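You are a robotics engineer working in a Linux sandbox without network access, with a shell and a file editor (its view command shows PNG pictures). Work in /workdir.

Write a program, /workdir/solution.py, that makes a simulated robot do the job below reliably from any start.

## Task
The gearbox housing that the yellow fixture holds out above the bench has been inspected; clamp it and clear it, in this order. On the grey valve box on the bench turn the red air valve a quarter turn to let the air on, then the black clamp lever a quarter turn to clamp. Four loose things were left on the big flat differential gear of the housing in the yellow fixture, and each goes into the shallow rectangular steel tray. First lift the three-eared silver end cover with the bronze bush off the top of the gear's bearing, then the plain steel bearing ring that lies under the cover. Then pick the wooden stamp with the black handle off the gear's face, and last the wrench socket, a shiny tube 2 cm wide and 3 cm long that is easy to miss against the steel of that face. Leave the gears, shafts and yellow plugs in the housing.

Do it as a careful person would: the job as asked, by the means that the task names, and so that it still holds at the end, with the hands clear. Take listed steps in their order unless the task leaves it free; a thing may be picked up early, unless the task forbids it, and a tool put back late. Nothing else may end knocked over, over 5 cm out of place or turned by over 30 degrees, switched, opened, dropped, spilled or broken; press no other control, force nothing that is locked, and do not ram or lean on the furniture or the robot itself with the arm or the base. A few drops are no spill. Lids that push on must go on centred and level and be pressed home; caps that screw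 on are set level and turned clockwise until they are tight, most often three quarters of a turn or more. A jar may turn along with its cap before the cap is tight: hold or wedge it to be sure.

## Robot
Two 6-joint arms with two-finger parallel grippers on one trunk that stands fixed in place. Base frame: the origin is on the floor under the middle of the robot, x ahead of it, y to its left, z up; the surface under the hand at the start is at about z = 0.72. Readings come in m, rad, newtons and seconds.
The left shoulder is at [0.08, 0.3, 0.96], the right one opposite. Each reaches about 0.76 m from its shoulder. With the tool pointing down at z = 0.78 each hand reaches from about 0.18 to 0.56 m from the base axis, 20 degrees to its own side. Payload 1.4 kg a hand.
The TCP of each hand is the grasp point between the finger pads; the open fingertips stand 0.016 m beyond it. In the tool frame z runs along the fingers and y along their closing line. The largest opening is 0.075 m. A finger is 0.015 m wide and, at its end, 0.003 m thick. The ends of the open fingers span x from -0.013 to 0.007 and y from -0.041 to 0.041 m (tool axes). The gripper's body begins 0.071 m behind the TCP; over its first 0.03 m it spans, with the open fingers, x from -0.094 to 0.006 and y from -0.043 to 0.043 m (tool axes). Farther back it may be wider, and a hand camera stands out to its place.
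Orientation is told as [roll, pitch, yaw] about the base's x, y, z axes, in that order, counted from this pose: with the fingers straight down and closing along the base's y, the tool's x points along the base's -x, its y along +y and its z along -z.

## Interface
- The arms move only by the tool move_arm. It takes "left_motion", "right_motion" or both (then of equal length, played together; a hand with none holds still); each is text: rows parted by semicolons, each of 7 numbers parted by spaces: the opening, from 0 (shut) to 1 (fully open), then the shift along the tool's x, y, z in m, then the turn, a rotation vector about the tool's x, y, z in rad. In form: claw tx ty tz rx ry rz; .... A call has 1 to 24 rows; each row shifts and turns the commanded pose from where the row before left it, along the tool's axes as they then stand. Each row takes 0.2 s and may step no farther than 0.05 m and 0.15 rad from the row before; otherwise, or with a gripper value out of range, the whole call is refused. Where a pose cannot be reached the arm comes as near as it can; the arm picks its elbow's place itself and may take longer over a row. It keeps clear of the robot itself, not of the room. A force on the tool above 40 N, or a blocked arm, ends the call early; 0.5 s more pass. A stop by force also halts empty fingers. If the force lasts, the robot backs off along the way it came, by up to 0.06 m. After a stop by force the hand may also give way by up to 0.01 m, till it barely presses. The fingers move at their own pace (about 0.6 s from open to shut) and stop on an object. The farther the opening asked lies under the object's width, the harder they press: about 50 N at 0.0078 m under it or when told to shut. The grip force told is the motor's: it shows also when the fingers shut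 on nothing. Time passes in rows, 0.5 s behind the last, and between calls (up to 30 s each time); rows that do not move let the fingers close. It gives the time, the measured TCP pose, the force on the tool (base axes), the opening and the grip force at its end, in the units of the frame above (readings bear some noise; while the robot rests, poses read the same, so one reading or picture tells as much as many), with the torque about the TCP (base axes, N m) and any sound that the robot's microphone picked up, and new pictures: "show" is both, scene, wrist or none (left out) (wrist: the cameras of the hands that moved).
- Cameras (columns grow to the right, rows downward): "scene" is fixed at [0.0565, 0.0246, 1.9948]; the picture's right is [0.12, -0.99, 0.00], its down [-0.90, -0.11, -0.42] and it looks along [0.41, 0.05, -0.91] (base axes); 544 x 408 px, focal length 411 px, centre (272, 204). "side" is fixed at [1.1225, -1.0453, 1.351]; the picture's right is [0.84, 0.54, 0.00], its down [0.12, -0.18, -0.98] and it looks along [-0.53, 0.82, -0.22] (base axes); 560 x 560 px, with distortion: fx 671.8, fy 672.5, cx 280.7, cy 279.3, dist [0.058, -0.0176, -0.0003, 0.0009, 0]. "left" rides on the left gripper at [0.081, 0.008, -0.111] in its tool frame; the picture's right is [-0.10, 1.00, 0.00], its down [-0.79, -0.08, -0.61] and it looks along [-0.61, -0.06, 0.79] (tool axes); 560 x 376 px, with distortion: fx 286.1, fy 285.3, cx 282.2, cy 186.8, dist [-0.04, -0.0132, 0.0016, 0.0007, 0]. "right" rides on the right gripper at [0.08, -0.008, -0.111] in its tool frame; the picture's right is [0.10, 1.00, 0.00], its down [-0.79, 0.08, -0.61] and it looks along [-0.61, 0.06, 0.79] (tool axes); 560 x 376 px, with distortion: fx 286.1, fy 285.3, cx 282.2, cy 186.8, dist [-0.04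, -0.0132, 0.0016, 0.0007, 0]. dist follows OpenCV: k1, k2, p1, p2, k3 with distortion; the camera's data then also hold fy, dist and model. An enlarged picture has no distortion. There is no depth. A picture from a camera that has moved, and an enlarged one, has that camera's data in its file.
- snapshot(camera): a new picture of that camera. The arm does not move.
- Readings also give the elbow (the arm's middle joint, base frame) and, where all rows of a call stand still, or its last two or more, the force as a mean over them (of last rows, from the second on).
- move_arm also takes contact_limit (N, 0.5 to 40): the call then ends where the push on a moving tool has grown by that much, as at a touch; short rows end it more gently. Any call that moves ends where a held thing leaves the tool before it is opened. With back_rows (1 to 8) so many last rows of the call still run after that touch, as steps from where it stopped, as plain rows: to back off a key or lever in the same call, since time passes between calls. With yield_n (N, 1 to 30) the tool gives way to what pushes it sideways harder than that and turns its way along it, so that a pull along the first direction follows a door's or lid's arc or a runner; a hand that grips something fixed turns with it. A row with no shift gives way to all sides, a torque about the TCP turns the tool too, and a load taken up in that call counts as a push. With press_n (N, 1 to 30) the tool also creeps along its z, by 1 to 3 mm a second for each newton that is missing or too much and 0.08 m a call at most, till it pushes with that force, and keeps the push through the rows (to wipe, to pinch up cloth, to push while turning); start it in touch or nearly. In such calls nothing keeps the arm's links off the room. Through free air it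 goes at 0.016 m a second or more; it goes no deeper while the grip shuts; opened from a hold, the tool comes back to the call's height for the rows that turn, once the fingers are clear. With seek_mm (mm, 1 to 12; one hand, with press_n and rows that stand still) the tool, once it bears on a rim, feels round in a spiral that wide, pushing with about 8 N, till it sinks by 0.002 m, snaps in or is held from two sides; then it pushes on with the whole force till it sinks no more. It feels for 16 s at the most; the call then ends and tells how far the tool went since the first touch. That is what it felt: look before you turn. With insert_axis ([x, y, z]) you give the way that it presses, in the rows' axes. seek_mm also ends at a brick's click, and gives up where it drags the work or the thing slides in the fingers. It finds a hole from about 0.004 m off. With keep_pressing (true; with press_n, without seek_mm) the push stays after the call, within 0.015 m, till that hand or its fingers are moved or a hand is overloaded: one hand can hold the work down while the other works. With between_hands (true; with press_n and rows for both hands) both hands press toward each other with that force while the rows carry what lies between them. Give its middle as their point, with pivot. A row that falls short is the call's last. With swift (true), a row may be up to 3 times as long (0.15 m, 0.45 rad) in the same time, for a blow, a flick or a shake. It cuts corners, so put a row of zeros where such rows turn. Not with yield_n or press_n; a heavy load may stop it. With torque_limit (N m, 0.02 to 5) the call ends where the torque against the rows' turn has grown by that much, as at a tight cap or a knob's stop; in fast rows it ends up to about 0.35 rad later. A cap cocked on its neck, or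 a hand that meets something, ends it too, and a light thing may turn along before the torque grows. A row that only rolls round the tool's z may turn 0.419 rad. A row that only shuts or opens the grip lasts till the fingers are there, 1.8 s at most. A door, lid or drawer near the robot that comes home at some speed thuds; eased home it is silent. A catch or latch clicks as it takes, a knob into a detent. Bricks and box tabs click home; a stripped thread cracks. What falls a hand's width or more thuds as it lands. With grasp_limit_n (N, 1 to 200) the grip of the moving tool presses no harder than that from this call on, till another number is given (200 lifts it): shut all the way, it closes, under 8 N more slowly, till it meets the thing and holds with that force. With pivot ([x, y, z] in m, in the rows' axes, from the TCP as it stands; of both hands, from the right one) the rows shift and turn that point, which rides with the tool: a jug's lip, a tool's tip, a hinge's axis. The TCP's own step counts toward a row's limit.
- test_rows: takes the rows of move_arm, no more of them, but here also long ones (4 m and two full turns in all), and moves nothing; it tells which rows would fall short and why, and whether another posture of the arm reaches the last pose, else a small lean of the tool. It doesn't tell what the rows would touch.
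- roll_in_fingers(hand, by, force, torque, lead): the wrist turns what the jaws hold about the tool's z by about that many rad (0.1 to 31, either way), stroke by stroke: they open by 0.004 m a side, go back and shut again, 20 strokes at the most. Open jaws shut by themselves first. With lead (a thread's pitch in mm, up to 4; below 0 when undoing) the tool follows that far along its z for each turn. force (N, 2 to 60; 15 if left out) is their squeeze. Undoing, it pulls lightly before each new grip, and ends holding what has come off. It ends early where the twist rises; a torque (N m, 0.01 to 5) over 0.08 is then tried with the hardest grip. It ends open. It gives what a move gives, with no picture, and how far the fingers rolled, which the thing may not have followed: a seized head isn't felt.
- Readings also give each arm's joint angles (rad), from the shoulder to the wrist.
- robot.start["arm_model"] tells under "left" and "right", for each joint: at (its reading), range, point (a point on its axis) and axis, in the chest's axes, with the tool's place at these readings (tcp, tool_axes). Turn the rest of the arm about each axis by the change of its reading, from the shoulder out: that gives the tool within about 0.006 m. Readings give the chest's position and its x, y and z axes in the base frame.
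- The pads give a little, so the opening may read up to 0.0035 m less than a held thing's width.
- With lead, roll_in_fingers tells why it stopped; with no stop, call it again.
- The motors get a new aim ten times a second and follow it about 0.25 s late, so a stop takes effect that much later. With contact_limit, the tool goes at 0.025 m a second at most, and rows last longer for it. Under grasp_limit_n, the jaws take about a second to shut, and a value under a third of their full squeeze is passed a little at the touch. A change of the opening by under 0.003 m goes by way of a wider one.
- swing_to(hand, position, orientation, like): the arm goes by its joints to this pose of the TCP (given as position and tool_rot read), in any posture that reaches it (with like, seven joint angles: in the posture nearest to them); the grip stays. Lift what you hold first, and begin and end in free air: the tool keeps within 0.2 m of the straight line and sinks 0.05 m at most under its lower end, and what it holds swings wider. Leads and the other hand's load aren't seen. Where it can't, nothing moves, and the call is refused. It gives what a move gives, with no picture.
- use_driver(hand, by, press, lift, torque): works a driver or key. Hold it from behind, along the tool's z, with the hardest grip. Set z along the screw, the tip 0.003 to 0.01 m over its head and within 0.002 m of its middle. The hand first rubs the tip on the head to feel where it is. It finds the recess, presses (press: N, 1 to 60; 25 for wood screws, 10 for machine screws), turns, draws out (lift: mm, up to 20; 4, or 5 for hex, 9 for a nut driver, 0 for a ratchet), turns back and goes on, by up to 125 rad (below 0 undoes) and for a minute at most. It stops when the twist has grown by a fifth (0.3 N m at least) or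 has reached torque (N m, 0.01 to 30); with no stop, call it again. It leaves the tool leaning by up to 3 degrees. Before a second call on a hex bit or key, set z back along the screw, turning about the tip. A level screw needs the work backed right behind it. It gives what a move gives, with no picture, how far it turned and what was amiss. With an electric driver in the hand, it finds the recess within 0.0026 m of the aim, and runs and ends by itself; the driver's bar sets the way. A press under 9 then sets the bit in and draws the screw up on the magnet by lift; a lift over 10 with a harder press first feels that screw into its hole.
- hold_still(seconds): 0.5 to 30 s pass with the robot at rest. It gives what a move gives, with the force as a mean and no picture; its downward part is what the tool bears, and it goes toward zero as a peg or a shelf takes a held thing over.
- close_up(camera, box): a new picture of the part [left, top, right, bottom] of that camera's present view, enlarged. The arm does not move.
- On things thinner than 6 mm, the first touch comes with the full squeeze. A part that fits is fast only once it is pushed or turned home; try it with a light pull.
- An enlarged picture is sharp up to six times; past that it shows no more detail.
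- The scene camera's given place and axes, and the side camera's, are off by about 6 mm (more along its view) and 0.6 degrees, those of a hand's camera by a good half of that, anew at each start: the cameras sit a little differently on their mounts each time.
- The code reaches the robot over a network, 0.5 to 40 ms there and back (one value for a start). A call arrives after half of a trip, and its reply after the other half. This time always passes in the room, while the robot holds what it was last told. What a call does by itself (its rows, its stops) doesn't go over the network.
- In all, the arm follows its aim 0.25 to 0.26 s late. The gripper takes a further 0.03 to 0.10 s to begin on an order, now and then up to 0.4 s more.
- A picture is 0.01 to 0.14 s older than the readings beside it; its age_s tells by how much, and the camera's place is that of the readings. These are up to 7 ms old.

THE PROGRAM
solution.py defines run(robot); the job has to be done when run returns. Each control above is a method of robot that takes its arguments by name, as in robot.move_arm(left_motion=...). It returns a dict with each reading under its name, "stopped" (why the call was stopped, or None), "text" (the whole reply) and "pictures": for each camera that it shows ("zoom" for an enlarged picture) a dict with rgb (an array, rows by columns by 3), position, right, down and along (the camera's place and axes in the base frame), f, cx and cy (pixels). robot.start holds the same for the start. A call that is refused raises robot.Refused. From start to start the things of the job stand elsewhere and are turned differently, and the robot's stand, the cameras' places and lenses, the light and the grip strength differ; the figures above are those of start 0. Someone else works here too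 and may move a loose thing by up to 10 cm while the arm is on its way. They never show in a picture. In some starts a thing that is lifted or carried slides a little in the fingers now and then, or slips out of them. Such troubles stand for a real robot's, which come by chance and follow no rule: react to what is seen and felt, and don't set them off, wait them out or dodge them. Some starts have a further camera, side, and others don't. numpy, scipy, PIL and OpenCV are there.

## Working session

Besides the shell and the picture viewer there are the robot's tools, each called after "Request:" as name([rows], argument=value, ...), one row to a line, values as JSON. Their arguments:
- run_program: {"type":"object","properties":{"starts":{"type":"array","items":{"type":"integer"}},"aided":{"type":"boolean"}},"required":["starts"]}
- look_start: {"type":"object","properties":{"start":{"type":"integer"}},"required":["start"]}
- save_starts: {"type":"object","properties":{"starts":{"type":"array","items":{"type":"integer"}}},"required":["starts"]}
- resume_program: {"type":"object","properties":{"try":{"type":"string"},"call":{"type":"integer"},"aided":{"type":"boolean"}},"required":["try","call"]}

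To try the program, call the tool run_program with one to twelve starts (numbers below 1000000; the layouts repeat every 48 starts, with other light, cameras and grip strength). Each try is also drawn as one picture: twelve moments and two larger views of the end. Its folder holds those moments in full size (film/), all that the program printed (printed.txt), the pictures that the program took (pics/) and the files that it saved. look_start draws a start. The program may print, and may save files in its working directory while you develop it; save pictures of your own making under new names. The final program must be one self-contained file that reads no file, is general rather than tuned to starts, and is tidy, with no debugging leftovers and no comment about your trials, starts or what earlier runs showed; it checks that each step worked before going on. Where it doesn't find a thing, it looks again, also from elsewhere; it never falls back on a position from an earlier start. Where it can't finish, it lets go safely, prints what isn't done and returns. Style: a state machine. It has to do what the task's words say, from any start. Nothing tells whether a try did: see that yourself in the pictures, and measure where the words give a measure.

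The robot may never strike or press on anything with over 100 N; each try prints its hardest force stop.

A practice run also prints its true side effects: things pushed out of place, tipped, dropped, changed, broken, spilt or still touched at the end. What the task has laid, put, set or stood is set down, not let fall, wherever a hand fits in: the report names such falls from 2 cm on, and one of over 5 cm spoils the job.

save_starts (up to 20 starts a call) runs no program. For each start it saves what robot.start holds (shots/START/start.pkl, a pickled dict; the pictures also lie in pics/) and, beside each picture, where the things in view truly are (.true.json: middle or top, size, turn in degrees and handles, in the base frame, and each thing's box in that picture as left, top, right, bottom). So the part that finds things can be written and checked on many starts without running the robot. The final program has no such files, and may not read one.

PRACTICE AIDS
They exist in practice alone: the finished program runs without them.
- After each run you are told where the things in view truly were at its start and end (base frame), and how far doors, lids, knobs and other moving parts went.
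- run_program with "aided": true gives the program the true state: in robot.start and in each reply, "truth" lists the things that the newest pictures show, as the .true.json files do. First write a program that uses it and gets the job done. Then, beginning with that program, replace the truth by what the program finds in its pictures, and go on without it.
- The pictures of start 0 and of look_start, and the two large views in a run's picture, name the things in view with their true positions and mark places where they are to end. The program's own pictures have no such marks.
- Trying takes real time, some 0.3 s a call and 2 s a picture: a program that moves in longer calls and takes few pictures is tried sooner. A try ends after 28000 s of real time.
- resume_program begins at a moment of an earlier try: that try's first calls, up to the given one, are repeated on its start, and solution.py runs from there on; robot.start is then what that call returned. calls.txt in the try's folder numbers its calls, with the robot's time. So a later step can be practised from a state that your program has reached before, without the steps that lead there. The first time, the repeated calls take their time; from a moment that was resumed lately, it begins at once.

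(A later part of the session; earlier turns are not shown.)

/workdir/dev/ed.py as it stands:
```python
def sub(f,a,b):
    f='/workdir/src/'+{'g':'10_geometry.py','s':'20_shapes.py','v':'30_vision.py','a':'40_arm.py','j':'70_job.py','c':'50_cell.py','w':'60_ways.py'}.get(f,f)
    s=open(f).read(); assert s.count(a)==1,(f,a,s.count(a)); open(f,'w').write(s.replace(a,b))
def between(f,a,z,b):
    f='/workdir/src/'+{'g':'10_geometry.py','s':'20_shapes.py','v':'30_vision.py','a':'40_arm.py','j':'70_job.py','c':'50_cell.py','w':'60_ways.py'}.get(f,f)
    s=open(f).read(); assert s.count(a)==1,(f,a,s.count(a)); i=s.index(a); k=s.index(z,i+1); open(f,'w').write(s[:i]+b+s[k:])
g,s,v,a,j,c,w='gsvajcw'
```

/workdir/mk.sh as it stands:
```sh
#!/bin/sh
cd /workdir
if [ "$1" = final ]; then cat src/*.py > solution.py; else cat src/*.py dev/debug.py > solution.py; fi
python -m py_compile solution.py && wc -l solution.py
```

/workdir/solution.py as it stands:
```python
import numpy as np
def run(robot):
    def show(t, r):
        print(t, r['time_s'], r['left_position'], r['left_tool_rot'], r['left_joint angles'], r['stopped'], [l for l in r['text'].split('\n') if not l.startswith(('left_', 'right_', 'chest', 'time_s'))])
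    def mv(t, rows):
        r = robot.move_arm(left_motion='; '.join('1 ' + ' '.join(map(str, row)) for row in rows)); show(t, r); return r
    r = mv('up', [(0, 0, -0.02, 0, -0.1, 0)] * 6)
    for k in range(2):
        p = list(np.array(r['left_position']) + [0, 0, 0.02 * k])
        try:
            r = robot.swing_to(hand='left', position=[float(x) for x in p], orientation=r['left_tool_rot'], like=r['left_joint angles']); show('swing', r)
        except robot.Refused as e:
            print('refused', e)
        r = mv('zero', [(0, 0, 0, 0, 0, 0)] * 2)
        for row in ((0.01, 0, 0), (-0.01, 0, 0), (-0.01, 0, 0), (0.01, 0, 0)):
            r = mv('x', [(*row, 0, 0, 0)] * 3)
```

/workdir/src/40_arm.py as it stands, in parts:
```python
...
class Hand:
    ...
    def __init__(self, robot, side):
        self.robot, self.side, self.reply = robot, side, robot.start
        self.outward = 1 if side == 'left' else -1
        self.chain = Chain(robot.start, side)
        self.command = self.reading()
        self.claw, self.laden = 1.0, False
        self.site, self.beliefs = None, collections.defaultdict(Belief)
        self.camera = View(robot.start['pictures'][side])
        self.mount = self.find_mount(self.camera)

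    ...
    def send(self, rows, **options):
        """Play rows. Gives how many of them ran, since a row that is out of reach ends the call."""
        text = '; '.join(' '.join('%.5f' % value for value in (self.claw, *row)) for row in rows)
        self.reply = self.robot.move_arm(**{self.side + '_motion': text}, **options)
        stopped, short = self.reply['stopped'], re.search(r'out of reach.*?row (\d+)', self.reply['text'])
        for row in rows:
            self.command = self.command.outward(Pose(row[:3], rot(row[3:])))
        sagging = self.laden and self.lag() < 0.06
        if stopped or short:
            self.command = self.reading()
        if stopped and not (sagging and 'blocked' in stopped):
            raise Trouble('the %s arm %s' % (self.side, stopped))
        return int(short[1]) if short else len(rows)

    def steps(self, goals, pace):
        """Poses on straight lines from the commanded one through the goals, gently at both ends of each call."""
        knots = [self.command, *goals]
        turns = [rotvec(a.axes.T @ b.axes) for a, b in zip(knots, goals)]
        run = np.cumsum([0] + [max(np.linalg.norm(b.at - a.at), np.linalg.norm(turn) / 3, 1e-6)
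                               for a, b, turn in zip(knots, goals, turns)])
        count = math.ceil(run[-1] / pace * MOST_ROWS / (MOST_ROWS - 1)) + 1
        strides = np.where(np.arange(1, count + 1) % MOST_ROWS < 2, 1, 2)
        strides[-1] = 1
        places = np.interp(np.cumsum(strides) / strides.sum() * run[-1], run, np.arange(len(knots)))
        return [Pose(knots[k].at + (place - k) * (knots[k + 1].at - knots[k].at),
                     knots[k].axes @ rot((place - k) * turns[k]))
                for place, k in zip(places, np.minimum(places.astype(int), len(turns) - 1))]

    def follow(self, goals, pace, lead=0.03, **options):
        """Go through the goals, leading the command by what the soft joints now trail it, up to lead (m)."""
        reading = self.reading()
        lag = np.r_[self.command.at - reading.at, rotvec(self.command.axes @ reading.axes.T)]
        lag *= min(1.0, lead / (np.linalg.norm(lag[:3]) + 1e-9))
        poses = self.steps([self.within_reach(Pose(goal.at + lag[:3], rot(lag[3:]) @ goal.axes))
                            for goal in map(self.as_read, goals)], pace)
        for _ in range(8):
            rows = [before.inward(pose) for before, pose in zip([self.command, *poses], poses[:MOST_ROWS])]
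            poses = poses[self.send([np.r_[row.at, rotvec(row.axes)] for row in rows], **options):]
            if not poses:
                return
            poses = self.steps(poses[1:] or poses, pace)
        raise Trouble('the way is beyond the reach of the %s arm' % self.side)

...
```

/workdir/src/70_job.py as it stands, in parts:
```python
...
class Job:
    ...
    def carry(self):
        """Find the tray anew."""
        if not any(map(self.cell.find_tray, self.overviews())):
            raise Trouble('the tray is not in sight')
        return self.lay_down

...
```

```bash
cd /workdir; grep -n "" runs/056_start3009/log.txt | cut -c1-210 | sed -n '/choose_grip bearing/,/STATE carry/p' | grep -v "seek\|TRUTH"; awk -F'[][]' '$2>205 && $2<330' runs/056_start3009/moves.txt | cut -c1-200 | tail -52
```

```text
164:[175.4] STATE choose_grip bearing ring real 250
165:[175.4]   plan_grip stamp slide 24 [ 597.6  210.  1211.7] heading -16 dip 12 merit 25.1 room 17.2 gap 41.0 q [0.12, 0.39, 1.04, 0.46, 1.44, -0.01]
166:[175.4] STATE approach bearing ring real 388
167:[207.6]   move [ 520.7  231.9 1270.7] dip 12 miss [-5.5 -1.4  2.5] lag [-2.3 -2.2  2.6] w 49.9 elbow 1.035
168:[209.2]   move [ 544.7  225.1 1233.7] dip 12 miss [ 2.3 -1.2 -2.5] lag [-0.1 -3.3  0.1] w 49.9 elbow 1.19
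169:[209.2]   register gear 32 e 0.43 off [-27.    2.8  28.7] [ 1.1 -5.9  2.6] change [-3.6  3.3 -0.1] [0.  0.2 0.4] q [ 0.1 -1.  -0.2 -4.7 -1.3 -1.5] [-30.3   6.1  -0.1]
171:[215.4]   move [ 565.3  220.6 1225.3] dip 12 miss [ 3.2 -2.3  1.2] lag [ 3.1 -4.7  2.2] w 49.9 elbow 1.148
172:[215.4]   register gear 34 e 0.45 off [-28.4   2.9  27.9] [ 1.  -5.4  2.6] change [-1.5  0.3 -1.2] [-0.2  0.5 -0.1] q [ 0.1 -1.  -0.2 -4.3 -1.1 -1.5] [-31.2   5.8   0.7]
174:[215.4]   plan_grip stamp slide 24 [ 597.6  210.1 1211.7] heading -18 dip 12 merit 25.0 room 16.8 gap 39.4 q [0.11, 0.41, 1.01, 0.46, 1.4, -0.01]
175:[215.4] STATE close_in bearing ring real 428
176:[221.8]   move [ 582.5  215.  1221.8] dip 11 miss [ 0.2  1.3 -3.3] lag [ 3.  -3.4 -1.2] w 49.9 elbow 1.089
177:[223.7]   aim [ 582.5  215.  1221.8] from [ 0.2  1.3 -3.3] to [-0.6 -0.3 -0.2] dip 10.8 F [-1.7  0.7  0. ]
178:[225.0]   move [ 599.6  209.5 1216.8] dip 11 miss [ 1.6 -1.7  1.7] lag [ 2.7 -4.  -1.3] w 49.9 elbow 1.007
179:[226.9]   aim [ 597.6  210.1 1211.7] from [-0.4 -1.1 -3.5] to [ 0.  0. -1.] dip 11.9 F [-2.4  1.1 -0.8]
180:[228.3]   jaws 0.0 0.0227 F [0.3 0.2 0.8]
181:[228.3] STATE slide_aside bearing ring real 436
182:[230.4]   move [ 603.8  200.7 1212.8] dip 12 miss [ 1.  -1.7  0.2] lag [ 1.3 -5.2 -4.2] w 22.7 elbow 0.97
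183:[232.6]   move [ 611.1  192.  1212.8] dip 12 miss [-0.4 -0.6 -0.7] lag [ 0.9 -5.7 -4.9] w 22.7 elbow 0.857
184:[234.7]   move [ 619.6  184.3 1212.8] dip 12 miss [ 0.4 -0.2 -2.8] lag [ 1.2 -5.9 -7.6] w 22.7 elbow 0.658
185:[237.6]   aim [ 619.6  184.3 1212.8] from [ 0.4 -0.2 -2.8] to [ 0.3  0.3 -2.1] dip 11.5 F [ 3.1 -0.5  4. ]
186:[238.9]   jaws 0.6666666666666667 0.0497 F [ 0.3 -0.2  0.9]
187:[241.2]   move [ 568.3  178.6 1241.9] dip 12 miss [-4.6  4.6 14.2] lag [-4.7 -1.5  3.6] w 49.7 elbow 0.819
188:[241.2] STATE view_gear bearing ring real 452
189:[243.2]   move [ 440.7  268.6 1270. ] dip 26 miss [ 0.9  1.5 -1.2] lag [-3.9 -0.1  2.4] w 75.0 elbow 0.813
193:[243.2]   odd_spot [ 607.8  291.6 1161. ] 2.45
194:[243.2]   register gear 38 e 0.37 off [-20.4   0.4  27.7] [ 1.5 -6.3  0.5] change [ 5.3 -2.4  4.6] [ 0.2 -0.8 -1. ] q [-0.1 -0.7  0.4 -6.  -1.4 -0.7] [-32.3   4.3   4.9]
195:[247.5]   move [ 566.3  257.9 1270.7] dip 12 miss [ 8.   0.9 -2.4] lag [ 4.2  0.6 -0.3] w 75.0 elbow 0.812
196:[247.5]   register gear 39 e 0.46 off [-26.2   0.6  28.6] [ 1.8 -6.3  1. ] change [-1.2 -0.5 -3.1] [0.5 0.  0.4] q [ 0.1 -0.6  0.3 -6.  -1.7 -1.1] [-33.9   6.    2.3]
197:[247.5] STATE choose_grip bearing ring real 466
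198:[247.5]   plan_grip bearing ring slide 0 [ 663.5  250.6 1208.2] heading -14 dip 8 merit 18.6 room 7.7 gap 4.3 q [0.03, 0.7, 0.62, 0.5, 1.39, -0.01]
199:[247.5] STATE approach bearing ring real 484
200:[257.1]   move [ 585.8  269.9 1269.7] dip 8 miss [-0.5 -0.5 -2.5] lag [ 3.5  0.1 -2.8] w 75.0 elbow 0.792
201:[258.7]   move [ 610.1  263.8 1230.2] dip 8 miss [ 1.1 -2.7 -3.1] lag [ 4.4 -2.6 -5.8] w 75.0 elbow 0.97
202:[258.7]   register gear 40 e 0.39 off [-28.    2.9  28.6] [ 0.5 -5.3  2. ] change [ 0.5  1.6 -1.2] [-1.1  0.9 -0.4] q [-0.1 -0.7  0.2 -5.  -0.7 -0.9] [-32.5   3.7   4.1]
204:[263.3]   move [ 630.5  258.8 1225.1] dip 8 miss [-0.6 -1.8  5.3] lag [ 4.  -4.4 -0.5] w 75.0 elbow 0.859
205:[263.3]   register gear 42 e 0.39 off [-29.7   4.5  25.5] [ 0.8 -4.4  2.4] change [-2.1  1.5 -3.2] [0.2 1.  0.3] q [-0.1 -0.6  0.2 -4.  -1.  -1.4] [-33.3   5.    4.9]
207:[263.3]   plan_grip bearing ring slide 0 [ 663.5  250.6 1208.2] heading -14 dip 8 merit 19.2 room 7.7 gap 4.3 q [0.04, 0.69, 0.66, 0.44, 1.38, -0.0]
208:[263.3] STATE close_in bearing ring real 500
209:[267.6]   move [ 647.7  254.5 1218.4] dip 7 miss [-0.8  0.6 -3.5] lag [ 3.1 -3.9 -4.1] w 75.0 elbow 0.801
210:[268.5]   aim [ 647.7  254.5 1218.4] from [-0.8  0.6 -3.5] to [-1.5  1.1  1.5] dip 6.8 F [-2.3  0.2 -0.6]
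211:[269.9]   move [ 665.1  250.2 1213.4] dip 7 miss [ 3.6 -4.2 -3.5] lag [ 5.1 -6.7 -6. ] w 75.0 elbow 0.651
212:[270.8]   move [ 665.1  250.2 1213.4] dip 7 miss [-0.9 -4.1 -3. ] lag [  4.  -10.7  -9. ] w 75.0 elbow 0.656
213:[274.8]   aim [ 663.5  250.6 1208.2] from [-2.6 -3.7 -8.3] to [-2.2  3.9  9.4] dip 9.0 F [-0.1  0.4 -0.2]
214:[274.8] TROUBLE the fingers did not get the bearing ring
215:[274.8] STATE recover bearing ring real 511
216:[278.2]   move [ 588.4  267.4 1243.7] dip 9 miss [-4.2  0.   5.4] lag [-4.1 -0.   5.4] w 75.0 elbow 0.993
217:[278.2] STATE view_gear bearing ring real 514
218:[279.9]   move [ 440.7  268.6 1270. ] dip 26 miss [ 0.1 -0.6  0.3] lag [-4.1 -0.6  5.7] w 75.0 elbow 0.873
222:[279.9]   odd_spot [ 607.8  291.6 1161. ] 2.55
223:[279.9]   register gear 46 e 0.38 off [-24.1   2.9  29.9] [ 1.  -5.9  0.2] change [ 1.9 -0.4  8.4] [ 0.  -1.5 -1.1] q [-0.2 -0.4 -0.2 -5.4 -1.1 -0.3] [-35.8   5.4   8.1]
224:[284.6]   move [ 564.3  255.7 1270.7] dip 12 miss [ 7.8 -1.7 -3. ] lag [ 4.2 -2.3  2.4] w 75.0 elbow 0.805
225:[284.6]   register gear 47 e 0.45 off [-26.8   3.2  29.1] [ 1.3 -6.   1.2] change [ 1.1 -0.4 -4.1] [ 0.4 -0.1  1. ] q [-0.  -0.3 -0.  -5.6 -1.3 -1.3] [-35.4   6.6   4.4]
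226:[284.6] STATE choose_grip bearing ring real 524
227:[284.6]   plan_grip bearing ring slide 0 [ 661.5  248.2 1208.2] heading -17 dip 8 merit 14.0 room 5.6 gap 4.8 q [0.02, 0.71, 0.62, 0.49, 1.32, -0.02]
228:[284.6] STATE approach bearing ring real 555
229:[303.4]   move [ 585.1  271.9 1269.7] dip 8 miss [-0.7  3.4 -4.4] lag [ 3.2  1.1 -1.9] w 75.0 elbow 0.801
230:[305.0]   move [ 609.   264.5 1230.2] dip 8 miss [-0.5 -2.5  0.3] lag [ 2.5 -1.4 -1.6] w 75.0 elbow 0.974
231:[305.0]   register gear 48 e 0.39 off [-27.5   1.8  28.5] [ 0.6 -5.9  3.1] change [ 1.5 -2.5 -1.3] [-0.5 -0.2  0. ] q [ 0.1 -0.3  0.1 -6.  -0.7 -1.2] [-35.1   3.7   3.1]
233:[308.8]   move [ 628.6  256.9 1225.1] dip 8 miss [-0.3 -1.9 -1.7] lag [ 2.  -3.4 -3.1] w 75.0 elbow 0.833
234:[308.8]   register gear 50 e 0.41 off [-27.3   1.7  27.5] [ 1.5 -6.1  3.1] change [-0.   0.  -1.2] [ 0.9 -0.1  0.4] q [ 0.1 -0.1 -0.  -6.1 -1.6 -1.5] [-35.3   6.2   2.1]
236:[308.8]   plan_grip bearing ring slide 0 [ 661.4  248.  1208.2] heading -15 dip 8 merit 14.1 room 5.6 gap 5.2 q [0.03, 0.7, 0.62, 0.51, 1.37, -0.01]
237:[308.8] STATE close_in bearing ring real 571
238:[312.8]   move [ 645.7  252.3 1218.4] dip 7 miss [0.7 0.  4. ] lag [ 3.1 -3.4  0.7] w 75.0 elbow 0.775
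239:[313.7]   aim [ 645.7  252.3 1218.4] from [0.7 0.  4. ] to [-1.4  0.3 -1.5] dip 6.5 F [-5.2  0.9 -3.4]
240:[315.1]   move [ 663.1  247.6 1213.4] dip 7 miss [ 2.6 -3.  -4.1] lag [ 4.5 -6.3 -4.9] w 75.0 elbow 0.628
241:[316.0]   move [ 663.1  247.6 1213.4] dip 7 miss [-0.7 -3.  -0.9] lag [ 3.8 -9.3 -5.8] w 75.0 elbow 0.614
242:[319.8]   aim [ 661.4  248.  1208.2] from [-2.3 -2.6 -6.2] to [-6.4  3.5  4.1] dip 7.2 F [-1.2  0.9 -1.6]
243:[321.1]   jaws 0.0 0.0653 F [-2.9  1.5 -0.5]
244:[321.1] STATE lift bearing ring real 582
245:[322.8]   move [ 661.8  249.3 1225.9] dip 7 miss [-7.3  1.4 19.4] lag [-7.9 -4.7 25.9] w 65.3 elbow 0.564
246:[324.2]   STOP stopped in row 4 (left hand): the force on the tool passed its limit at 40 N (the readings are from after the stop); the commanded pose is now the measured one
247:[324.2] TROUBLE the left arm stopped in row 4 (left hand): the force on the tool passed its limit at 40 N (the readings are from after the stop); the commanded pose is now the measured one
248:[324.2] STATE recover bearing ring real 588
249:[325.4]   jaws 0.0 0.0653 F [-11.    0.   -0.4]
250:[328.5]   move [ 590.5  269.  1250.4] dip 8 miss [-5.1  3.1 17.9] lag [-3.9  3.1 17.6] w 65.3 elbow 0.956
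251:[328.5] STATE carry bearing ring real 593
[207.6] left 3 cmd [ 548.   231.5 1242.4] read-cmd [ 2.3  2.2 -2.6] [-0.3  0.3  0.7] F [2.8 0.  2.6] T [-0.03, 0.03, 0.05] w 49.9 [0.08, 0.2, 0.0, 1.03, 0.66, 1.41, -0.02] []
[209.2] left 5 cmd [ 565.8  223.4 1207.5] read-cmd [ 0.1  3.3 -0.1] [-0.4  0.4  0.3] F [ 5.7 -1.2  5.4] T [0.03, 0.13, 0.07] w 49.9 [0.09, 0.19, 0.0, 1.19, 0.51, 1.41, -0.02] []
[215.4] left 5 cmd [ 592.1  215.4 1197.2] read-cmd [-3.1  4.7 -2.2] [0.  0.8 0.8] F [-4.6  0.6 -2.9] T [0.03, 0.11, 0.02] w 49.9 [0.1, 0.27, 0.0, 1.15, 0.48, 1.39, -0.02] []
[221.8] left 5 cmd [ 614.6  207.4 1195.4] read-cmd [-3.   3.4  1.2] [-0.   0.   0.4] F [0.7 0.4 2.2] T [0.06, 0.11, 0.01] w 49.9 [0.1, 0.34, 0.0, 1.09, 0.42, 1.38, -0.01] []
[222.7] left 2 cmd [ 613.8  209.  1192.6] read-cmd [-2.3  2.3  3. ] [-0.2 -0.3 -0.1] F [-3.4  0.5 -2.7] T [0.02, 0.0, -0.01] w 49.9 [0.1, 0.34, 0.0, 1.09, 0.42, 1.38, -0.02] []
[223.7] left 2 cmd [ 613.   209.9 1190.7] read-cmd [-0.9  2.3  2.9] [-0.2 -0.4 -0. ] F [-1.7  0.7  0. ] T [0.01, -0.01, -0.05] w 49.9 [0.1, 0.35, 0.0, 1.08, 0.44, 1.39, -0.02] []
[225.0] left 4 cmd [ 629.5  204.2 1185.1] read-cmd [-2.7  4.   1.3] [ 0.1  0.1 -0. ] F [-5.4  1.1 -3.9] T [0.02, 0.0, -0.07] w 49.9 [0.11, 0.41, 0.0, 1.01, 0.45, 1.4, -0.01] []
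[226.0] left 2 cmd [ 627.8  203.6 1182.3] read-cmd [-0.9  3.4  3.6] [-0.1 -0.4  0.4] F [-2.6  0.5 -1.7] T [0.05, 0.01, 0.02] w 49.9 [0.11, 0.41, 0.0, 1.01, 0.45, 1.4, -0.01] []
[226.9] left 2 cmd [ 626.5  204.  1179.8] read-cmd [-0.4  3.2  4.2] [-0.1 -0.6  0.3] F [-2.4  1.1 -0.8] T [0.04, 0.0, -0.01] w 49.9 [0.11, 0.41, 0.0, 1.01, 0.46, 1.4, -0.01] []
[228.3] left 3 cmd [ 626.5  204.  1179.8] read-cmd [-0.2  3.4  4.4] [-0.1 -0.7  0.3] F [0.3 0.2 0.8] T [0.02, 0.07, -0.04] w 22.7 [0.11, 0.41, 0.0, 1.01, 0.45, 1.4, -0.01] []
[230.4] left 8 cmd [ 632.4  194.6 1179.6] read-cmd [-1.3  5.2  4.2] [ 0.4 -0.6  0.3] F [-5.4  1.8 -0.2] T [0.04, -0.12, -0.02] w 22.7 [0.18, 0.44, 0.0, 0.97, 0.47, 1.6, 0.02] []
[232.6] left 8 cmd [ 640.7  184.4 1180. ] read-cmd [-0.9  5.7  4.9] [ 0.2 -0.5  0.4] F [-8.1  2.9 -0.4] T [0.04, -0.1, -0.03] w 22.7 [0.25, 0.51, 0.0, 0.86, 0.51, 1.8, 0.08] []
[234.7] left 8 cmd [ 648.6  176.4 1180.2] read-cmd [-1.2  5.9  7.6] [-0.  -0.6  0.3] F [-6.9  3.5 -0.1] T [0.01, -0.07, -0.03] w 22.7 [0.3, 0.63, 0.0, 0.66, 0.6, 1.99, 0.12] []
[235.7] left 2 cmd [ 647.6  176.  1178.1] read-cmd [0.2 6.1 9.8] [-0.1 -1.4  0.6] F [0.1 1.2 0.9] T [0.01, -0.03, 0.01] w 22.7 [0.3, 0.62, 0.0, 0.67, 0.59, 1.99, 0.12] []
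[236.6] left 2 cmd [ 646.4  175.8 1175.9] read-cmd [ 1.7  6.2 11.7] [-0.2 -1.7  0.7] F [-0.5  0.1  0.9] T [0.0, -0.03, -0.01] w 22.7 [0.3, 0.63, 0.0, 0.65, 0.61, 1.99, 0.12] []
[237.6] left 2 cmd [ 645.2  175.8 1173.8] read-cmd [ 2.4  6.  13.3] [-0.2 -2.5  0.8] F [ 3.1 -0.5  4. ] T [0.06, 0.07, 0.05] w 22.7 [0.3, 0.62, 0.0, 0.68, 0.59, 1.99, 0.12] []
[238.9] left 3 cmd [ 645.2  175.8 1173.8] read-cmd [ 0.8  5.9 10.5] [ 0.  -1.5  0.8] F [ 0.3 -0.2  0.9] T [0.09, -0.08, 0.06] w 49.7 [0.3, 0.63, 0.0, 0.65, 0.62, 1.99, 0.12] []
[241.2] left 9 cmd [ 596.1  170.4 1204.9] read-cmd [ 4.7  1.5 -3.6] [-0.   0.1  0. ] F [ 3.1 -1.2  2.6] T [0.01, -0.08, -0.09] w 49.7 [0.35, 0.46, 0.0, 0.82, 0.65, 2.02, 0.14] []
[243.2] left 7 cmd [ 461.5  264.2 1250.6] read-cmd [ 3.9  0.1 -2.4] [-0.1  0.   0.4] F [ 0.2 -0.9 -0.5] T [0.01, -0.08, 0.08] w 75.0 [0.1, 0.15, 0.0, 0.81, 1.16, 1.61, 0.04] []
[247.5] left 5 cmd [ 587.4  256.5 1241. ] read-cmd [-4.2 -0.6  0.3] [-0.2  0.4  0.4] F [-2.  -0.5  0.1] T [-0.05, 0.06, 0.02] w 75.0 [0.09, 0.35, 0.0, 0.81, 0.74, 1.59, 0.01] []
[257.1] left 3 cmd [ 618.4  269.  1239.9] read-cmd [-3.5 -0.1  2.8] [-0.3  0.   0.3] F [ 0.6 -1.1  1.7] T [0.0, 0.1, 0.08] w 75.0 [-0.01, 0.42, 0.0, 0.79, 0.61, 1.35, -0.02] []
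[258.7] left 5 cmd [ 641.8  262.7 1197.7] read-cmd [-4.4  2.6  5.8] [-0.2 -0.6  0.3] F [0.2 0.3 1.7] T [-0.03, 0.07, -0.04] w 75.0 [0.0, 0.42, 0.0, 0.97, 0.42, 1.36, -0.02] []
[263.3] left 4 cmd [ 662.7  253.2 1190.7] read-cmd [-4.   4.4  0.5] [-0.1  0.4  0.5] F [-5.  -0.2 -2.6] T [-0.02, 0.06, -0.01] w 75.0 [0.01, 0.52, 0.0, 0.86, 0.44, 1.36, -0.02] []
[267.6] left 4 cmd [ 682.3  245.6 1191.7] read-cmd [-3.1  3.9  4.1] [ 0.1 -0.   0.5] F [5.2 1.4 5.2] T [0.14, 0.11, -0.09] w 75.0 [0.03, 0.59, 0.0, 0.8, 0.37, 1.37, -0.0] []
[268.5] left 2 cmd [ 681.1  246.3 1188.4] read-cmd [-1.4  2.6  2.4] [ 0.1 -0.4  0.2] F [-2.3  0.2 -0.6] T [-0.02, 0.0, 0.02] w 75.0 [0.03, 0.59, 0.0, 0.81, 0.37, 1.38, -0.0] []
[269.9] left 4 cmd [ 697.   243.1 1184.7] read-cmd [-5.1  6.7  6. ] [ 0.7 -0.1  0.4] F [-0.9  1.4  2.5] T [0.04, 0.17, -0.2] w 75.0 [0.03, 0.68, 0.0, 0.65, 0.44, 1.38, -0.01] []
[270.8] left 2 cmd [ 700.7  239.  1181.1] read-cmd [-4.  10.7  9. ] [ 0.9 -0.7  0.9] F [-1.9  2.3  0.6] T [0.09, 0.23, -0.38] w 75.0 [0.03, 0.69, 0.0, 0.66, 0.41, 1.39, -0.0] []
[271.8] left 2 cmd [ 697.2  236.2 1174.5] read-cmd [-0.4 11.9 11.8] [ 1.  -2.3  1.6] F [-3.4  1.  -1.3] T [0.11, 0.11, -0.19] w 75.0 [0.03, 0.68, 0.0, 0.68, 0.4, 1.38, -0.0] []
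[272.7] left 2 cmd [ 694.5  234.2 1170. ] read-cmd [ 2.2 12.1 15.3] [ 1.2 -3.   1.3] F [-0.9  0.7  0.4] T [0.09, 0.04, -0.22] w 75.0 [0.03, 0.7, 0.0, 0.65, 0.42, 1.36, -0.01] []
[273.9] left 2 cmd [ 692.5  233.6 1166.2] read-cmd [2.3 8.7 5.7] [ 0.6 -1.2  1. ] F [-8.4  0.9 -4.6] T [0.08, -0.12, -0.06] w 75.0 [0.04, 0.71, 0.0, 0.64, 0.46, 1.36, 0.0] []
[274.8] left 2 cmd [ 696.3  235.4 1173. ] read-cmd [-0.9  6.8 -0.3] [0.6 0.2 0.6] F [-0.1  0.4 -0.2] T [0.05, 0.07, -0.03] w 75.0 [0.04, 0.7, 0.0, 0.66, 0.45, 1.36, 0.0] []
[278.2] left 14 cmd [ 618.7  263.  1218.7] read-cmd [ 4.1  0.  -5.4] [-0.2  0.3  0.2] F [ 3.6 -1.1  1.4] T [-0.05, -0.05, 0.09] w 75.0 [-0.01, 0.38, 0.0, 0.99, 0.45, 1.32, 0.0] []
[279.9] left 6 cmd [ 462.4  265.2 1253.9] read-cmd [ 4.1  0.6 -5.7] [ 0.2  0.1 -0. ] F [2.7 1.3 0.7] T [0.02, -0.06, -0.06] w 75.0 [0.09, 0.12, 0.0, 0.87, 1.11, 1.59, 0.02] []
[284.6] left 5 cmd [ 588.5  251.4 1242.8] read-cmd [-4.2  2.3 -2.4] [-0.2  1.1  0.4] F [-4.9  0.5 -4.5] T [-0.02, 0.15, -0.02] w 75.0 [0.09, 0.36, 0.0, 0.8, 0.74, 1.59, 0.02] []
[303.4] left 4 cmd [ 618.5  265.3 1242.5] read-cmd [-3.2 -1.1  1.9] [-0.2  0.1  0.3] F [-5.5 -0.4 -2.8] T [-0.05, 0.08, 0.05] w 75.0 [-0.02, 0.42, 0.0, 0.8, 0.58, 1.27, -0.02] []
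[305.0] left 5 cmd [ 641.   261.3 1198.5] read-cmd [-2.5  1.4  1.6] [-0.3 -0.3  0.2] F [-8.8 -0.4 -6.4] T [-0.02, -0.11, -0.01] w 75.0 [-0.02, 0.43, 0.0, 0.97, 0.41, 1.27, -0.02] []
[308.8] left 4 cmd [ 658.2  253.8 1195. ] read-cmd [-2.   3.4  3.1] [ 0.  -0.5  0. ] F [-4.9  0.3 -2.5] T [0.04, -0.01, -0.04] w 75.0 [0.0, 0.52, 0.0, 0.83, 0.46, 1.33, -0.02] []
[312.8] left 4 cmd [ 675.4  247.3 1187.5] read-cmd [-3.1  3.4 -0.7] [0.2 0.7 0.1] F [-8.3  0.7 -4.9] T [-0.02, 0.06, -0.03] w 75.0 [0.02, 0.59, 0.0, 0.78, 0.46, 1.36, -0.0] []
[313.7] left 2 cmd [ 677.   247.1 1191.1] read-cmd [-2.   3.3  0.9] [0.2 0.2 0.3] F [-5.2  0.9 -3.4] T [0.0, 0.05, -0.02] w 75.0 [0.02, 0.59, 0.0, 0.77, 0.43, 1.36, -0.0] []
[315.1] left 4 cmd [ 692.8  242.9 1184.6] read-cmd [-4.5  6.3  4.9] [ 0.3 -0.1  0.6] F [-1.2  1.4  3.3] T [0.13, 0.27, -0.23] w 75.0 [0.03, 0.68, 0.0, 0.63, 0.48, 1.37, -0.0] []
[316.0] left 2 cmd [ 695.4  239.9 1180.6] read-cmd [-3.8  9.3  5.8] [ 0.7 -0.4  1. ] F [3.  1.8 2.8] T [0.04, 0.19, -0.21] w 75.0 [0.03, 0.7, 0.0, 0.61, 0.48, 1.37, -0.0] []
[317.0] left 2 cmd [ 692.1  237.5 1174.8] read-cmd [-1.2 10.1  9.4] [ 0.9 -1.7  1.2] F [-1.1  1.7  1.2] T [0.09, 0.1, -0.12] w 75.0 [0.03, 0.69, 0.0, 0.64, 0.47, 1.36, -0.01] []
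[317.9] left 2 cmd [ 690.   236.7 1171. ] read-cmd [0.5 6.7 3.1] [ 0.8 -0.7  1.1] F [ 9.1 -1.1  5.3] T [0.07, 0.06, -0.02] w 75.0 [0.04, 0.71, 0.0, 0.61, 0.52, 1.36, -0.01] []
[318.9] left 2 cmd [ 692.5  238.6 1175.1] read-cmd [-0.2  4.7 -3. ] [0.5 0.1 0.7] F [-1.9  1.5 -2.9] T [0.03, -0.01, -0.02] w 75.0 [0.04, 0.71, 0.0, 0.63, 0.49, 1.37, -0.0] []
[319.8] left 2 cmd [ 695.3  240.1 1180.4] read-cmd [ 0.1  3.1 -4.2] [0.2 0.4 0.3] F [-1.2  0.9 -1.6] T [0.06, -0.01, -0.05] w 75.0 [0.04, 0.72, 0.0, 0.61, 0.48, 1.37, 0.0] []
[321.1] left 3 cmd [ 695.3  240.1 1180.4] read-cmd [ 0.9  6.1 -4.4] [0.3 0.1 1. ] F [-2.9  1.5 -0.5] T [0.06, -0.07, 0.01] w 65.3 [0.04, 0.71, 0.0, 0.64, 0.46, 1.38, 0.0] []
[322.8] left 5 cmd [ 688.7  241.8 1204.6] read-cmd [  7.9   4.7 -25.9] [0.7 2.2 1.1] F [ 0.2  0.  -4. ] T [-0.15, -0.9, 0.06] w 65.3 [0.04, 0.74, 0.0, 0.56, 0.51, 1.38, 0.0] []
[324.2] left 4 cmd [ 696.3  247.9 1179. ] read-cmd [0. 0. 0.] [0. 0. 0.] F [-4.8 -0.4  0. ] T [0.0, -0.1, -0.03] w 65.3 [0.03, 0.74, 0.0, 0.56, 0.51, 1.38, 0.0] ['stops so far: 1, the hardest at 40 N'
[325.4] left 3 cmd [ 696.3  247.9 1179. ] read-cmd [-1.  -0.1 -1.5] [ 0.   0.1 -0. ] F [-11.    0.   -0.4] T [-0.01, -0.12, 0.03] w 65.3 [0.03, 0.72, 0.0, 0.59, 0.5, 1.38, 0.0] ['stops so far: 1, the 
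[328.5] left 13 cmd [ 617.9  267.2 1222.9] read-cmd [  3.9  -3.1 -17.6] [-0.3  2.7 -0.1] F [ 4.6 -0.7  2. ] T [-0.05, -0.07, 0.07] w 65.3 [-0.0, 0.4, 0.0, 0.96, 0.51, 1.35, 0.0] ['stops so far: 1, the
```

```bash
cd /workdir; diff exp/src_051/40_arm* src/40_arm*; diff exp/src_051/60_ways* src/60_ways*; cat dev/r9.py; cat dev/r10.py
```

```text
111c111
<         return self.chain.solve(Pose(pose.at - error[6:], pose.axes), 0.52, error[:6])
---
>         return self.chain.solve(Pose(pose.at - error[6:], pose.axes), 0.49, error[:6])
128c128
<         return next((pose for pose in poses if self.chain.solve(pose, 0.48)[1]), command)
---
>         return next((pose for pose in poses if self.chain.solve(pose, 0.44)[1]), command)
260c260,261
<         balls += [(x, 8 * self.outward, -115, radius) for x, radius in ((20, 9), (38, 9), (56, 9), (81, 13))]
---
>         balls += [(x, 9 * self.outward, -121, radius) for x, radius in ((20, 8), (38, 8), (56, 8), (88, 10))]
>         balls += [(x, y * self.outward, z, 2) for x, z in ((100, -123), (89, -109), (86, -134)) for y in (1, 9, 17)]
5a6
> HOLDS = ((0.011, 0.0), (0.008, 0.0015), (0.005, 0.003))  # of the fingertips: past the middle of a part, and raised
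111,113c112,114
<         for heading, beyond in product(headings or straight + np.arange(-54, 55, 3), (0.005, 0.008, 0.011)):
<             for dip in range(0, 31, 2):
<                 pose = tips_at(point, heading, dip, beyond)
---
>         for heading, (beyond, above) in product(headings or straight + np.arange(-54, 55, 3), HOLDS):
>             for dip in (*range(1, 6), *range(6, 31, 2)):
>                 pose = tips_at(point + UP * above, heading, dip, beyond)
122,123c123,124
<                     merit = (min(room, 0.006) + min(2.5 * gap, gap, 0.006) + beyond + 2e-4 * min(dip, 20)
<                              - 0.17 * stretch ** 2 - 5e-5 * abs(heading - straight) - shunned(part, heading))
---
>                     merit = (min(room, 0.006) + min(3 * gap - 0.004, gap, 0.006) + beyond + 2e-4 * min(dip, 20)
>                              - 0.12 * stretch ** 2 - 5e-5 * abs(heading - straight) - shunned(part, heading))
import re,glob,sys,numpy as np
rows=[]
for d in sorted(glob.glob('../runs/0[345]*_start*')):
    try: L=open(d+'/log.txt').read().split('\n')
    except: continue
    st=None
    for i,l in enumerate(L):
        if 'plan_grip' in l: pg=l
        if 'STATE' in l: st=l.split('STATE')[1].split('real')[0].strip()
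        if 'STATE close_in' in l:
            m=re.search(r'dip (-?\d+) merit (\S+) room (\S+) gap (\S+) q (\[.*\])',pg)
            if not m: continue
            aims=[];j=i+1;el=[]
            while j<len(L) and 'STATE' not in L[j]:
                a=re.search(r'aim .* from \[(.*?)\] to \[(.*?)\]',L[j])
                if a: aims.append((np.array(a[1].split(),float),np.array(a[2].split(),float)))
                e=re.search(r'elbow (\S+)',L[j])
                if e: el.append(float(e[1]))
                j+=1
            tr=any('TROUBLE' in x for x in L[i:j])
            if aims: rows.append((d[8:],st,int(m[1]),float(m[2]),float(m[4]),eval(m[5])[2],el[-1] if el else 0,aims[-1][0],aims[-1][1],tr))
rows.sort(key=lambda r:r[5])
print(len(rows))
for r in rows[:45]: print('%-15s %-22s dip %2d merit %5.1f gap %5.1f q %.2f el %.2f'%r[:7], r[7], r[8], 'TROUBLE' if r[9] else '')
print('--- by gap')
rows.sort(key=lambda r:r[4])
for r in rows[:30]: print('%-15s %-22s dip %2d merit %5.1f gap %5.1f q %.2f el %.2f'%r[:7], r[7], r[8], 'TROUBLE' if r[9] else '')
from p1 import *
import sys
errs={'3009':np.r_[np.radians([0,-.8,-.3,-4.4,-.3,-1.2]),-.022,.001,.001],'zero':np.zeros(9),'half':np.r_[np.radians([0,-.8,-.3,-4.4,-.3,-1.2]),-.022,.001,.001]/2,'sag':np.r_[np.radians([0,0,0,4,0,0]),-.005,0,0]}
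def info(g,cell,hand):
    if not g: return 'none'.ljust(44)
    h,d,_=angles_of(g.pose.axes); p=g.pose
    gap=hand.clearance(way_to(p),p.axes,g.opening,[cell.fixed(BULGES)]).min(); room=hand.clearance(way_to(p),p.axes,g.opening,[cell.fixed(GEAR),*cell.things_on('gear',g.part,cell.stamp if g.part is cell.ring else None)]).min()
    return 'h%+3.0f d%2.0f b%2.0f gap%5.1f room%5.1f q%.2f m%5.1f'%(h-hand.heading_to(g.part.thing.at),d,1000*(p.point(FINGERTIP)-g.part.thing.at)@level(h),gap*1000,room*1000,hand.solve(p)[0][2],g.merit*1000)
for st in map(int,sys.argv[1:]):
  for k,e in errs.items():
    cell,hand,w=setup(st); hand.beliefs['gear'].error=e
    out=[info(best(w.grips(cell.cover)),cell,hand)]; cell.cover.place='tray'
    out+=[info(best(w.grips(cell.ring,ignored=cell.stamp)),cell,hand)]
    print('%2d %-5s'%(st,k),' | '.join(out),flush=True)
```

```bash
cd /workdir; cp -r src exp/src_056; ./mk.sh; cd dev; export PYTHONPATH=.:$PYTHONPATH; cat p1.py | head -40; time python r10.py 33 4 19 2 > /tmp/r10_a.txt; cat /tmp/r10_a.txt
```

```text
1778 solution.py
from lib import *
class R: pass
def setup(st):
    S,T=load(st); r=R(); r.start=S
    Hand.find_mount=lambda self,view: self.reading().inward(Pose(view.eye,view.axes))
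    hands=[Hand(r,'left'),Hand(r,'right')]; cell=Cell(r,hands); th=truth_things(T)
    cell.box=th['box']; cell.levers=[th['red'],th['black']]; cell.gear=th['gear']; cell.tray=th['tray']
    for n in ('cover','ring','stamp','socket'): getattr(cell,n).thing=th[n]
    hand=min(hands,key=lambda h:np.linalg.norm(h.chain.shoulder-cell.gear.at)); hand.site='gear'
    return cell,hand,Ways(cell,hand)
def desc(g,cell,hand):
    if g.pose is None: return 'none'
    h,d,_=angles_of(g.pose.axes); return 'h%+4.0f d%2.0f m%5.1f'%(h-hand.heading_to(g.part.thing.at),d,g.merit*1000)
if __name__=='__main__':
  import sys
  for st in range(int(sys.argv[1]),48,2):
    cell,hand,w=setup(st); t=time.time()
    out=[desc(w.plan_grip(cell.cover),cell,hand)]; cell.cover.place='tray'
    out+=[desc(w.plan_grip(cell.ring),cell,hand),desc(w.plan_grip(cell.ring,cell.stamp),cell,hand),desc(w.plan_grip(cell.stamp),cell,hand)]
    d=cell.gear.at-hand.chain.shoulder
    print('%2d'%st,hand.side[0],'dist %.0f'%(1000*np.hypot(*d[:2])),'stamp at %+4.0f'%wrap(bearing(cell.stamp.thing.at-cell.gear.at)-bearing(-d)),' | '.join(out),'%.0fs'%(time.time()-t),flush=True)
33 3009  h -9 d 3 b 5 gap  2.2 room 13.4 q0.55 m 10.5 | h -9 d 8 b 8 gap  4.5 room  8.0 q0.69 m 19.7
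33 zero  h -9 d 6 b11 gap  4.2 room 14.6 q0.58 m 20.1 | h -9 d12 b11 gap  5.2 room  7.6 q0.66 m 24.0
33 half  h -9 d 4 b 8 gap  2.4 room 13.3 q0.61 m 15.7 | h -9 d10 b11 gap  3.7 room  7.5 q0.66 m 22.1
33 sag   h -9 d 5 b 8 gap  4.8 room 14.4 q0.61 m 18.3 | h -9 d12 b11 gap  5.2 room  7.6 q0.58 m 22.4
 4 3009  h-12 d 3 b 5 gap  1.2 room 13.3 q0.55 m  8.0 | h-12 d 8 b11 gap  2.0 room  7.4 q0.67 m 19.8
 4 zero  h-15 d 5 b 8 gap  4.4 room 14.5 q0.64 m 18.2 | h-15 d12 b11 gap  5.5 room  7.6 q0.62 m 23.4
 4 half  h-15 d 4 b 5 gap  4.5 room 14.7 q0.59 m 14.0 | h-15 d10 b11 gap  3.5 room  7.5 q0.62 m 21.0
 4 sag   h-15 d 5 b 8 gap  4.4 room 14.5 q0.56 m 16.4 | h-15 d10 b11 gap  3.5 room  7.5 q0.70 m 21.8
19 3009  h +0 d 8 b11 gap  6.9 room 18.3 q0.54 m 21.7 | h -0 d14 b 5 gap  5.7 room  8.5 q0.65 m 19.2
19 zero  h -0 d10 b11 gap 12.4 room 19.2 q0.68 m 24.9 | h-21 d14 b11 gap  3.5 room  7.8 q0.70 m 22.3
19 half  h +0 d 8 b11 gap  6.9 room 18.3 q0.70 m 24.6 | h -0 d16 b 8 gap  4.4 room  8.2 q0.60 m 20.5
19 sag   h +0 d 8 b11 gap  6.9 room 18.3 q0.76 m 24.6 | h-21 d14 b11 gap  3.5 room  7.8 q0.63 m 21.7
 2 3009  h -9 d 3 b 5 gap  2.2 room 13.4 q0.55 m 10.5 | h -9 d 8 b 8 gap  4.5 room  8.0 q0.69 m 19.7
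 2 zero  h -9 d 6 b11 gap  4.2 room 14.6 q0.58 m 20.1 | h -9 d12 b11 gap  5.2 room  7.6 q0.66 m 23.9
 2 half  h -9 d 4 b 8 gap  2.4 room 13.3 q0.61 m 15.7 | h -9 d10 b11 gap  3.7 room  7.5 q0.67 m 22.1
 2 sag   h -9 d 5 b 8 gap  4.8 room 14.4 q0.61 m 18.4 | h -9 d12 b11 gap  5.2 room  7.6 q0.58 m 22.5
real	2m46.717s
user	2m46.109s
sys	0m0.281s
```

```bash
cd /workdir/dev; export PYTHONPATH=.:$PYTHONPATH; python - <<'E'
from ed import *
sub(a,"""        balls += [(x, 9 * self.outward, -121, radius) for x, radius in ((20, 8), (38, 8), (56, 8), (88, 10))]
""","""        balls += [(x, 9 * self.outward, z, radius)
                  for x, z, radius in ((20, -121, 8), (38, -121, 8), (56, -121, 8), (88, -121, 10), (82, -115, 13))]
""")
sub(a,"""        self.claw, self.laden = 1.0, False
""","""        self.claw, self.laden, self.adrift = 1.0, False, False
""")
sub(a,"""        if stopped or short:
            self.command = self.reading()
""","""        if stopped or short:
            self.command, self.adrift = self.reading(), True
""")
sub(a,"""    def steps(self, goals, pace):""","""    def anchor(self):
        \"\"\"Command the present pose outright, if a call that ended early has left the commanded one in doubt.\"\"\"
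        if self.adrift:
            self.command, self.adrift = self.reading(), False
            position, turn, angles = (self.reply[self.side + key] for key in ('_position', '_tool_rot', '_joint angles'))
            with contextlib.suppress(self.robot.Refused):
                self.reply = self.robot.swing_to(hand=self.side, position=position, orientation=turn, like=angles)

    def steps(self, goals, pace):""")
sub(a,"""        reading = self.reading()
        lag = np.r_[""","""        if not self.laden:
            self.anchor()
        reading = self.reading()
        lag = np.r_[""")
sub(j,"""        \"\"\"Find the tray anew.\"\"\"
""","""        \"\"\"Find the tray anew.\"\"\"
        self.hand.anchor()
""")
E
cd ..; ./mk.sh; awk 'length>120' src/*; cd dev;  python r10.py 33 4 19 > /tmp/r10_b.txt; cat /tmp/r10_b.txt; sed -n '/^def recognise/,/^def [a-z]*(.*/p' ../src/30_vision.py
```

```text
1790 solution.py
            position, turn, angles = (self.reply[self.side + key] for key in ('_position', '_tool_rot', '_joint angles'))
33 3009  h -9 d 3 b 5 gap -0.1 room 13.4 q0.55 m  3.9 | h -9 d10 b 5 gap  3.6 room  8.5 q0.55 m 13.4
33 zero  h -9 d 6 b11 gap  2.9 room 14.6 q0.58 m 18.8 | h -9 d12 b 8 gap  2.3 room  8.1 q0.68 m 18.2
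33 half  h -9 d 5 b 5 gap  5.1 room 15.6 q0.54 m 13.7 | h -9 d10 b 5 gap  3.6 room  8.5 q0.71 m 16.1
33 sag   h -9 d 5 b 8 gap  2.6 room 14.4 q0.61 m 16.1 | h -9 d12 b 8 gap  2.3 room  8.1 q0.61 m 17.2
 4 3009  h +9 d 3 b 5 gap  0.3 room 14.0 q0.59 m  6.5 | h-15 d 8 b 5 gap  1.3 room  8.5 q0.67 m 11.6
 4 zero  h-15 d 6 b 8 gap  5.0 room 15.5 q0.55 m 16.9 | h-15 d12 b 5 gap  4.9 room  8.5 q0.66 m 17.3
 4 half  h-12 d 4 b 5 gap  1.8 room 14.4 q0.63 m 12.2 | h-15 d10 b 5 gap  3.2 room  8.5 q0.68 m 15.3
 4 sag   h-15 d 5 b 5 gap  4.9 room 15.7 q0.58 m 14.5 | h-15 d12 b 5 gap  4.9 room  8.5 q0.58 m 15.8
19 3009  h +0 d 8 b11 gap  6.9 room 18.3 q0.54 m 21.7 | h-21 d12 b 5 gap  4.2 room  8.5 q0.61 m 15.6
19 zero  h -0 d10 b11 gap 12.4 room 19.2 q0.68 m 24.9 | h-21 d14 b 8 gap  3.0 room  8.2 q0.71 m 18.8
19 half  h +0 d 8 b11 gap  6.9 room 18.3 q0.70 m 24.6 | h-21 d12 b 8 gap  1.8 room  8.1 q0.73 m 16.9
19 sag   h +0 d 8 b11 gap  6.9 room 18.3 q0.76 m 24.6 | h-21 d14 b 8 gap  3.0 room  8.2 q0.65 m 18.5
def recognise(view, part, spot, reach, others):
    """How a part lies near a spot on a surface, beside other things, and how well that fits the view.

    It is tried on its rests, and then as leaning on something."""
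    steps = np.arange(-reach, reach + 0.001, 0.003)
    shifts = np.array([(x, y, 0) for x, y in product(steps, steps) if math.hypot(x, y) < reach + 0.005])
    shifts = shifts[np.min([other.distance(spot + shifts + UP * 0.015) for other in others], axis=0) > 0.005]
    if not len(shifts):
        return None, 0.0
    turns, found = np.broadcast_to(np.eye(3), (len(shifts), 3, 3)), []
    for (tilt, twist), play in [(rest, 2) for rest in part.rests] + [(lean, 18) for lean in part.leans]:
        if play > 2 and max(score for _, score in found) > 0.6:
            break
        guesses = []
        for heading in range(0, 360, 15):
            thing = Thing(part.shape, spot, spin(heading) @ rot([0, math.radians(tilt), 0]) @ spin(twist))
            thing = thing.shifted(spot - thing.footprint()[0])
            merits = Sketch(view, [thing], most=150).scores(turns, shifts, 3.0)[0]
            guesses.append((merits.max(), thing.shifted(shifts[merits.argmax()])))
        for _, thing in sorted(guesses, key=lambda guess: -guess[0])[:2]:
            (thing,), fit = seek(view, [thing], 0.005, 10, samples=1000, tilt=play)
            found.append((thing, fit.edges - 0.005 * play))
    return max(found, key=lambda pair: pair[1])


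def patches(mask):
```

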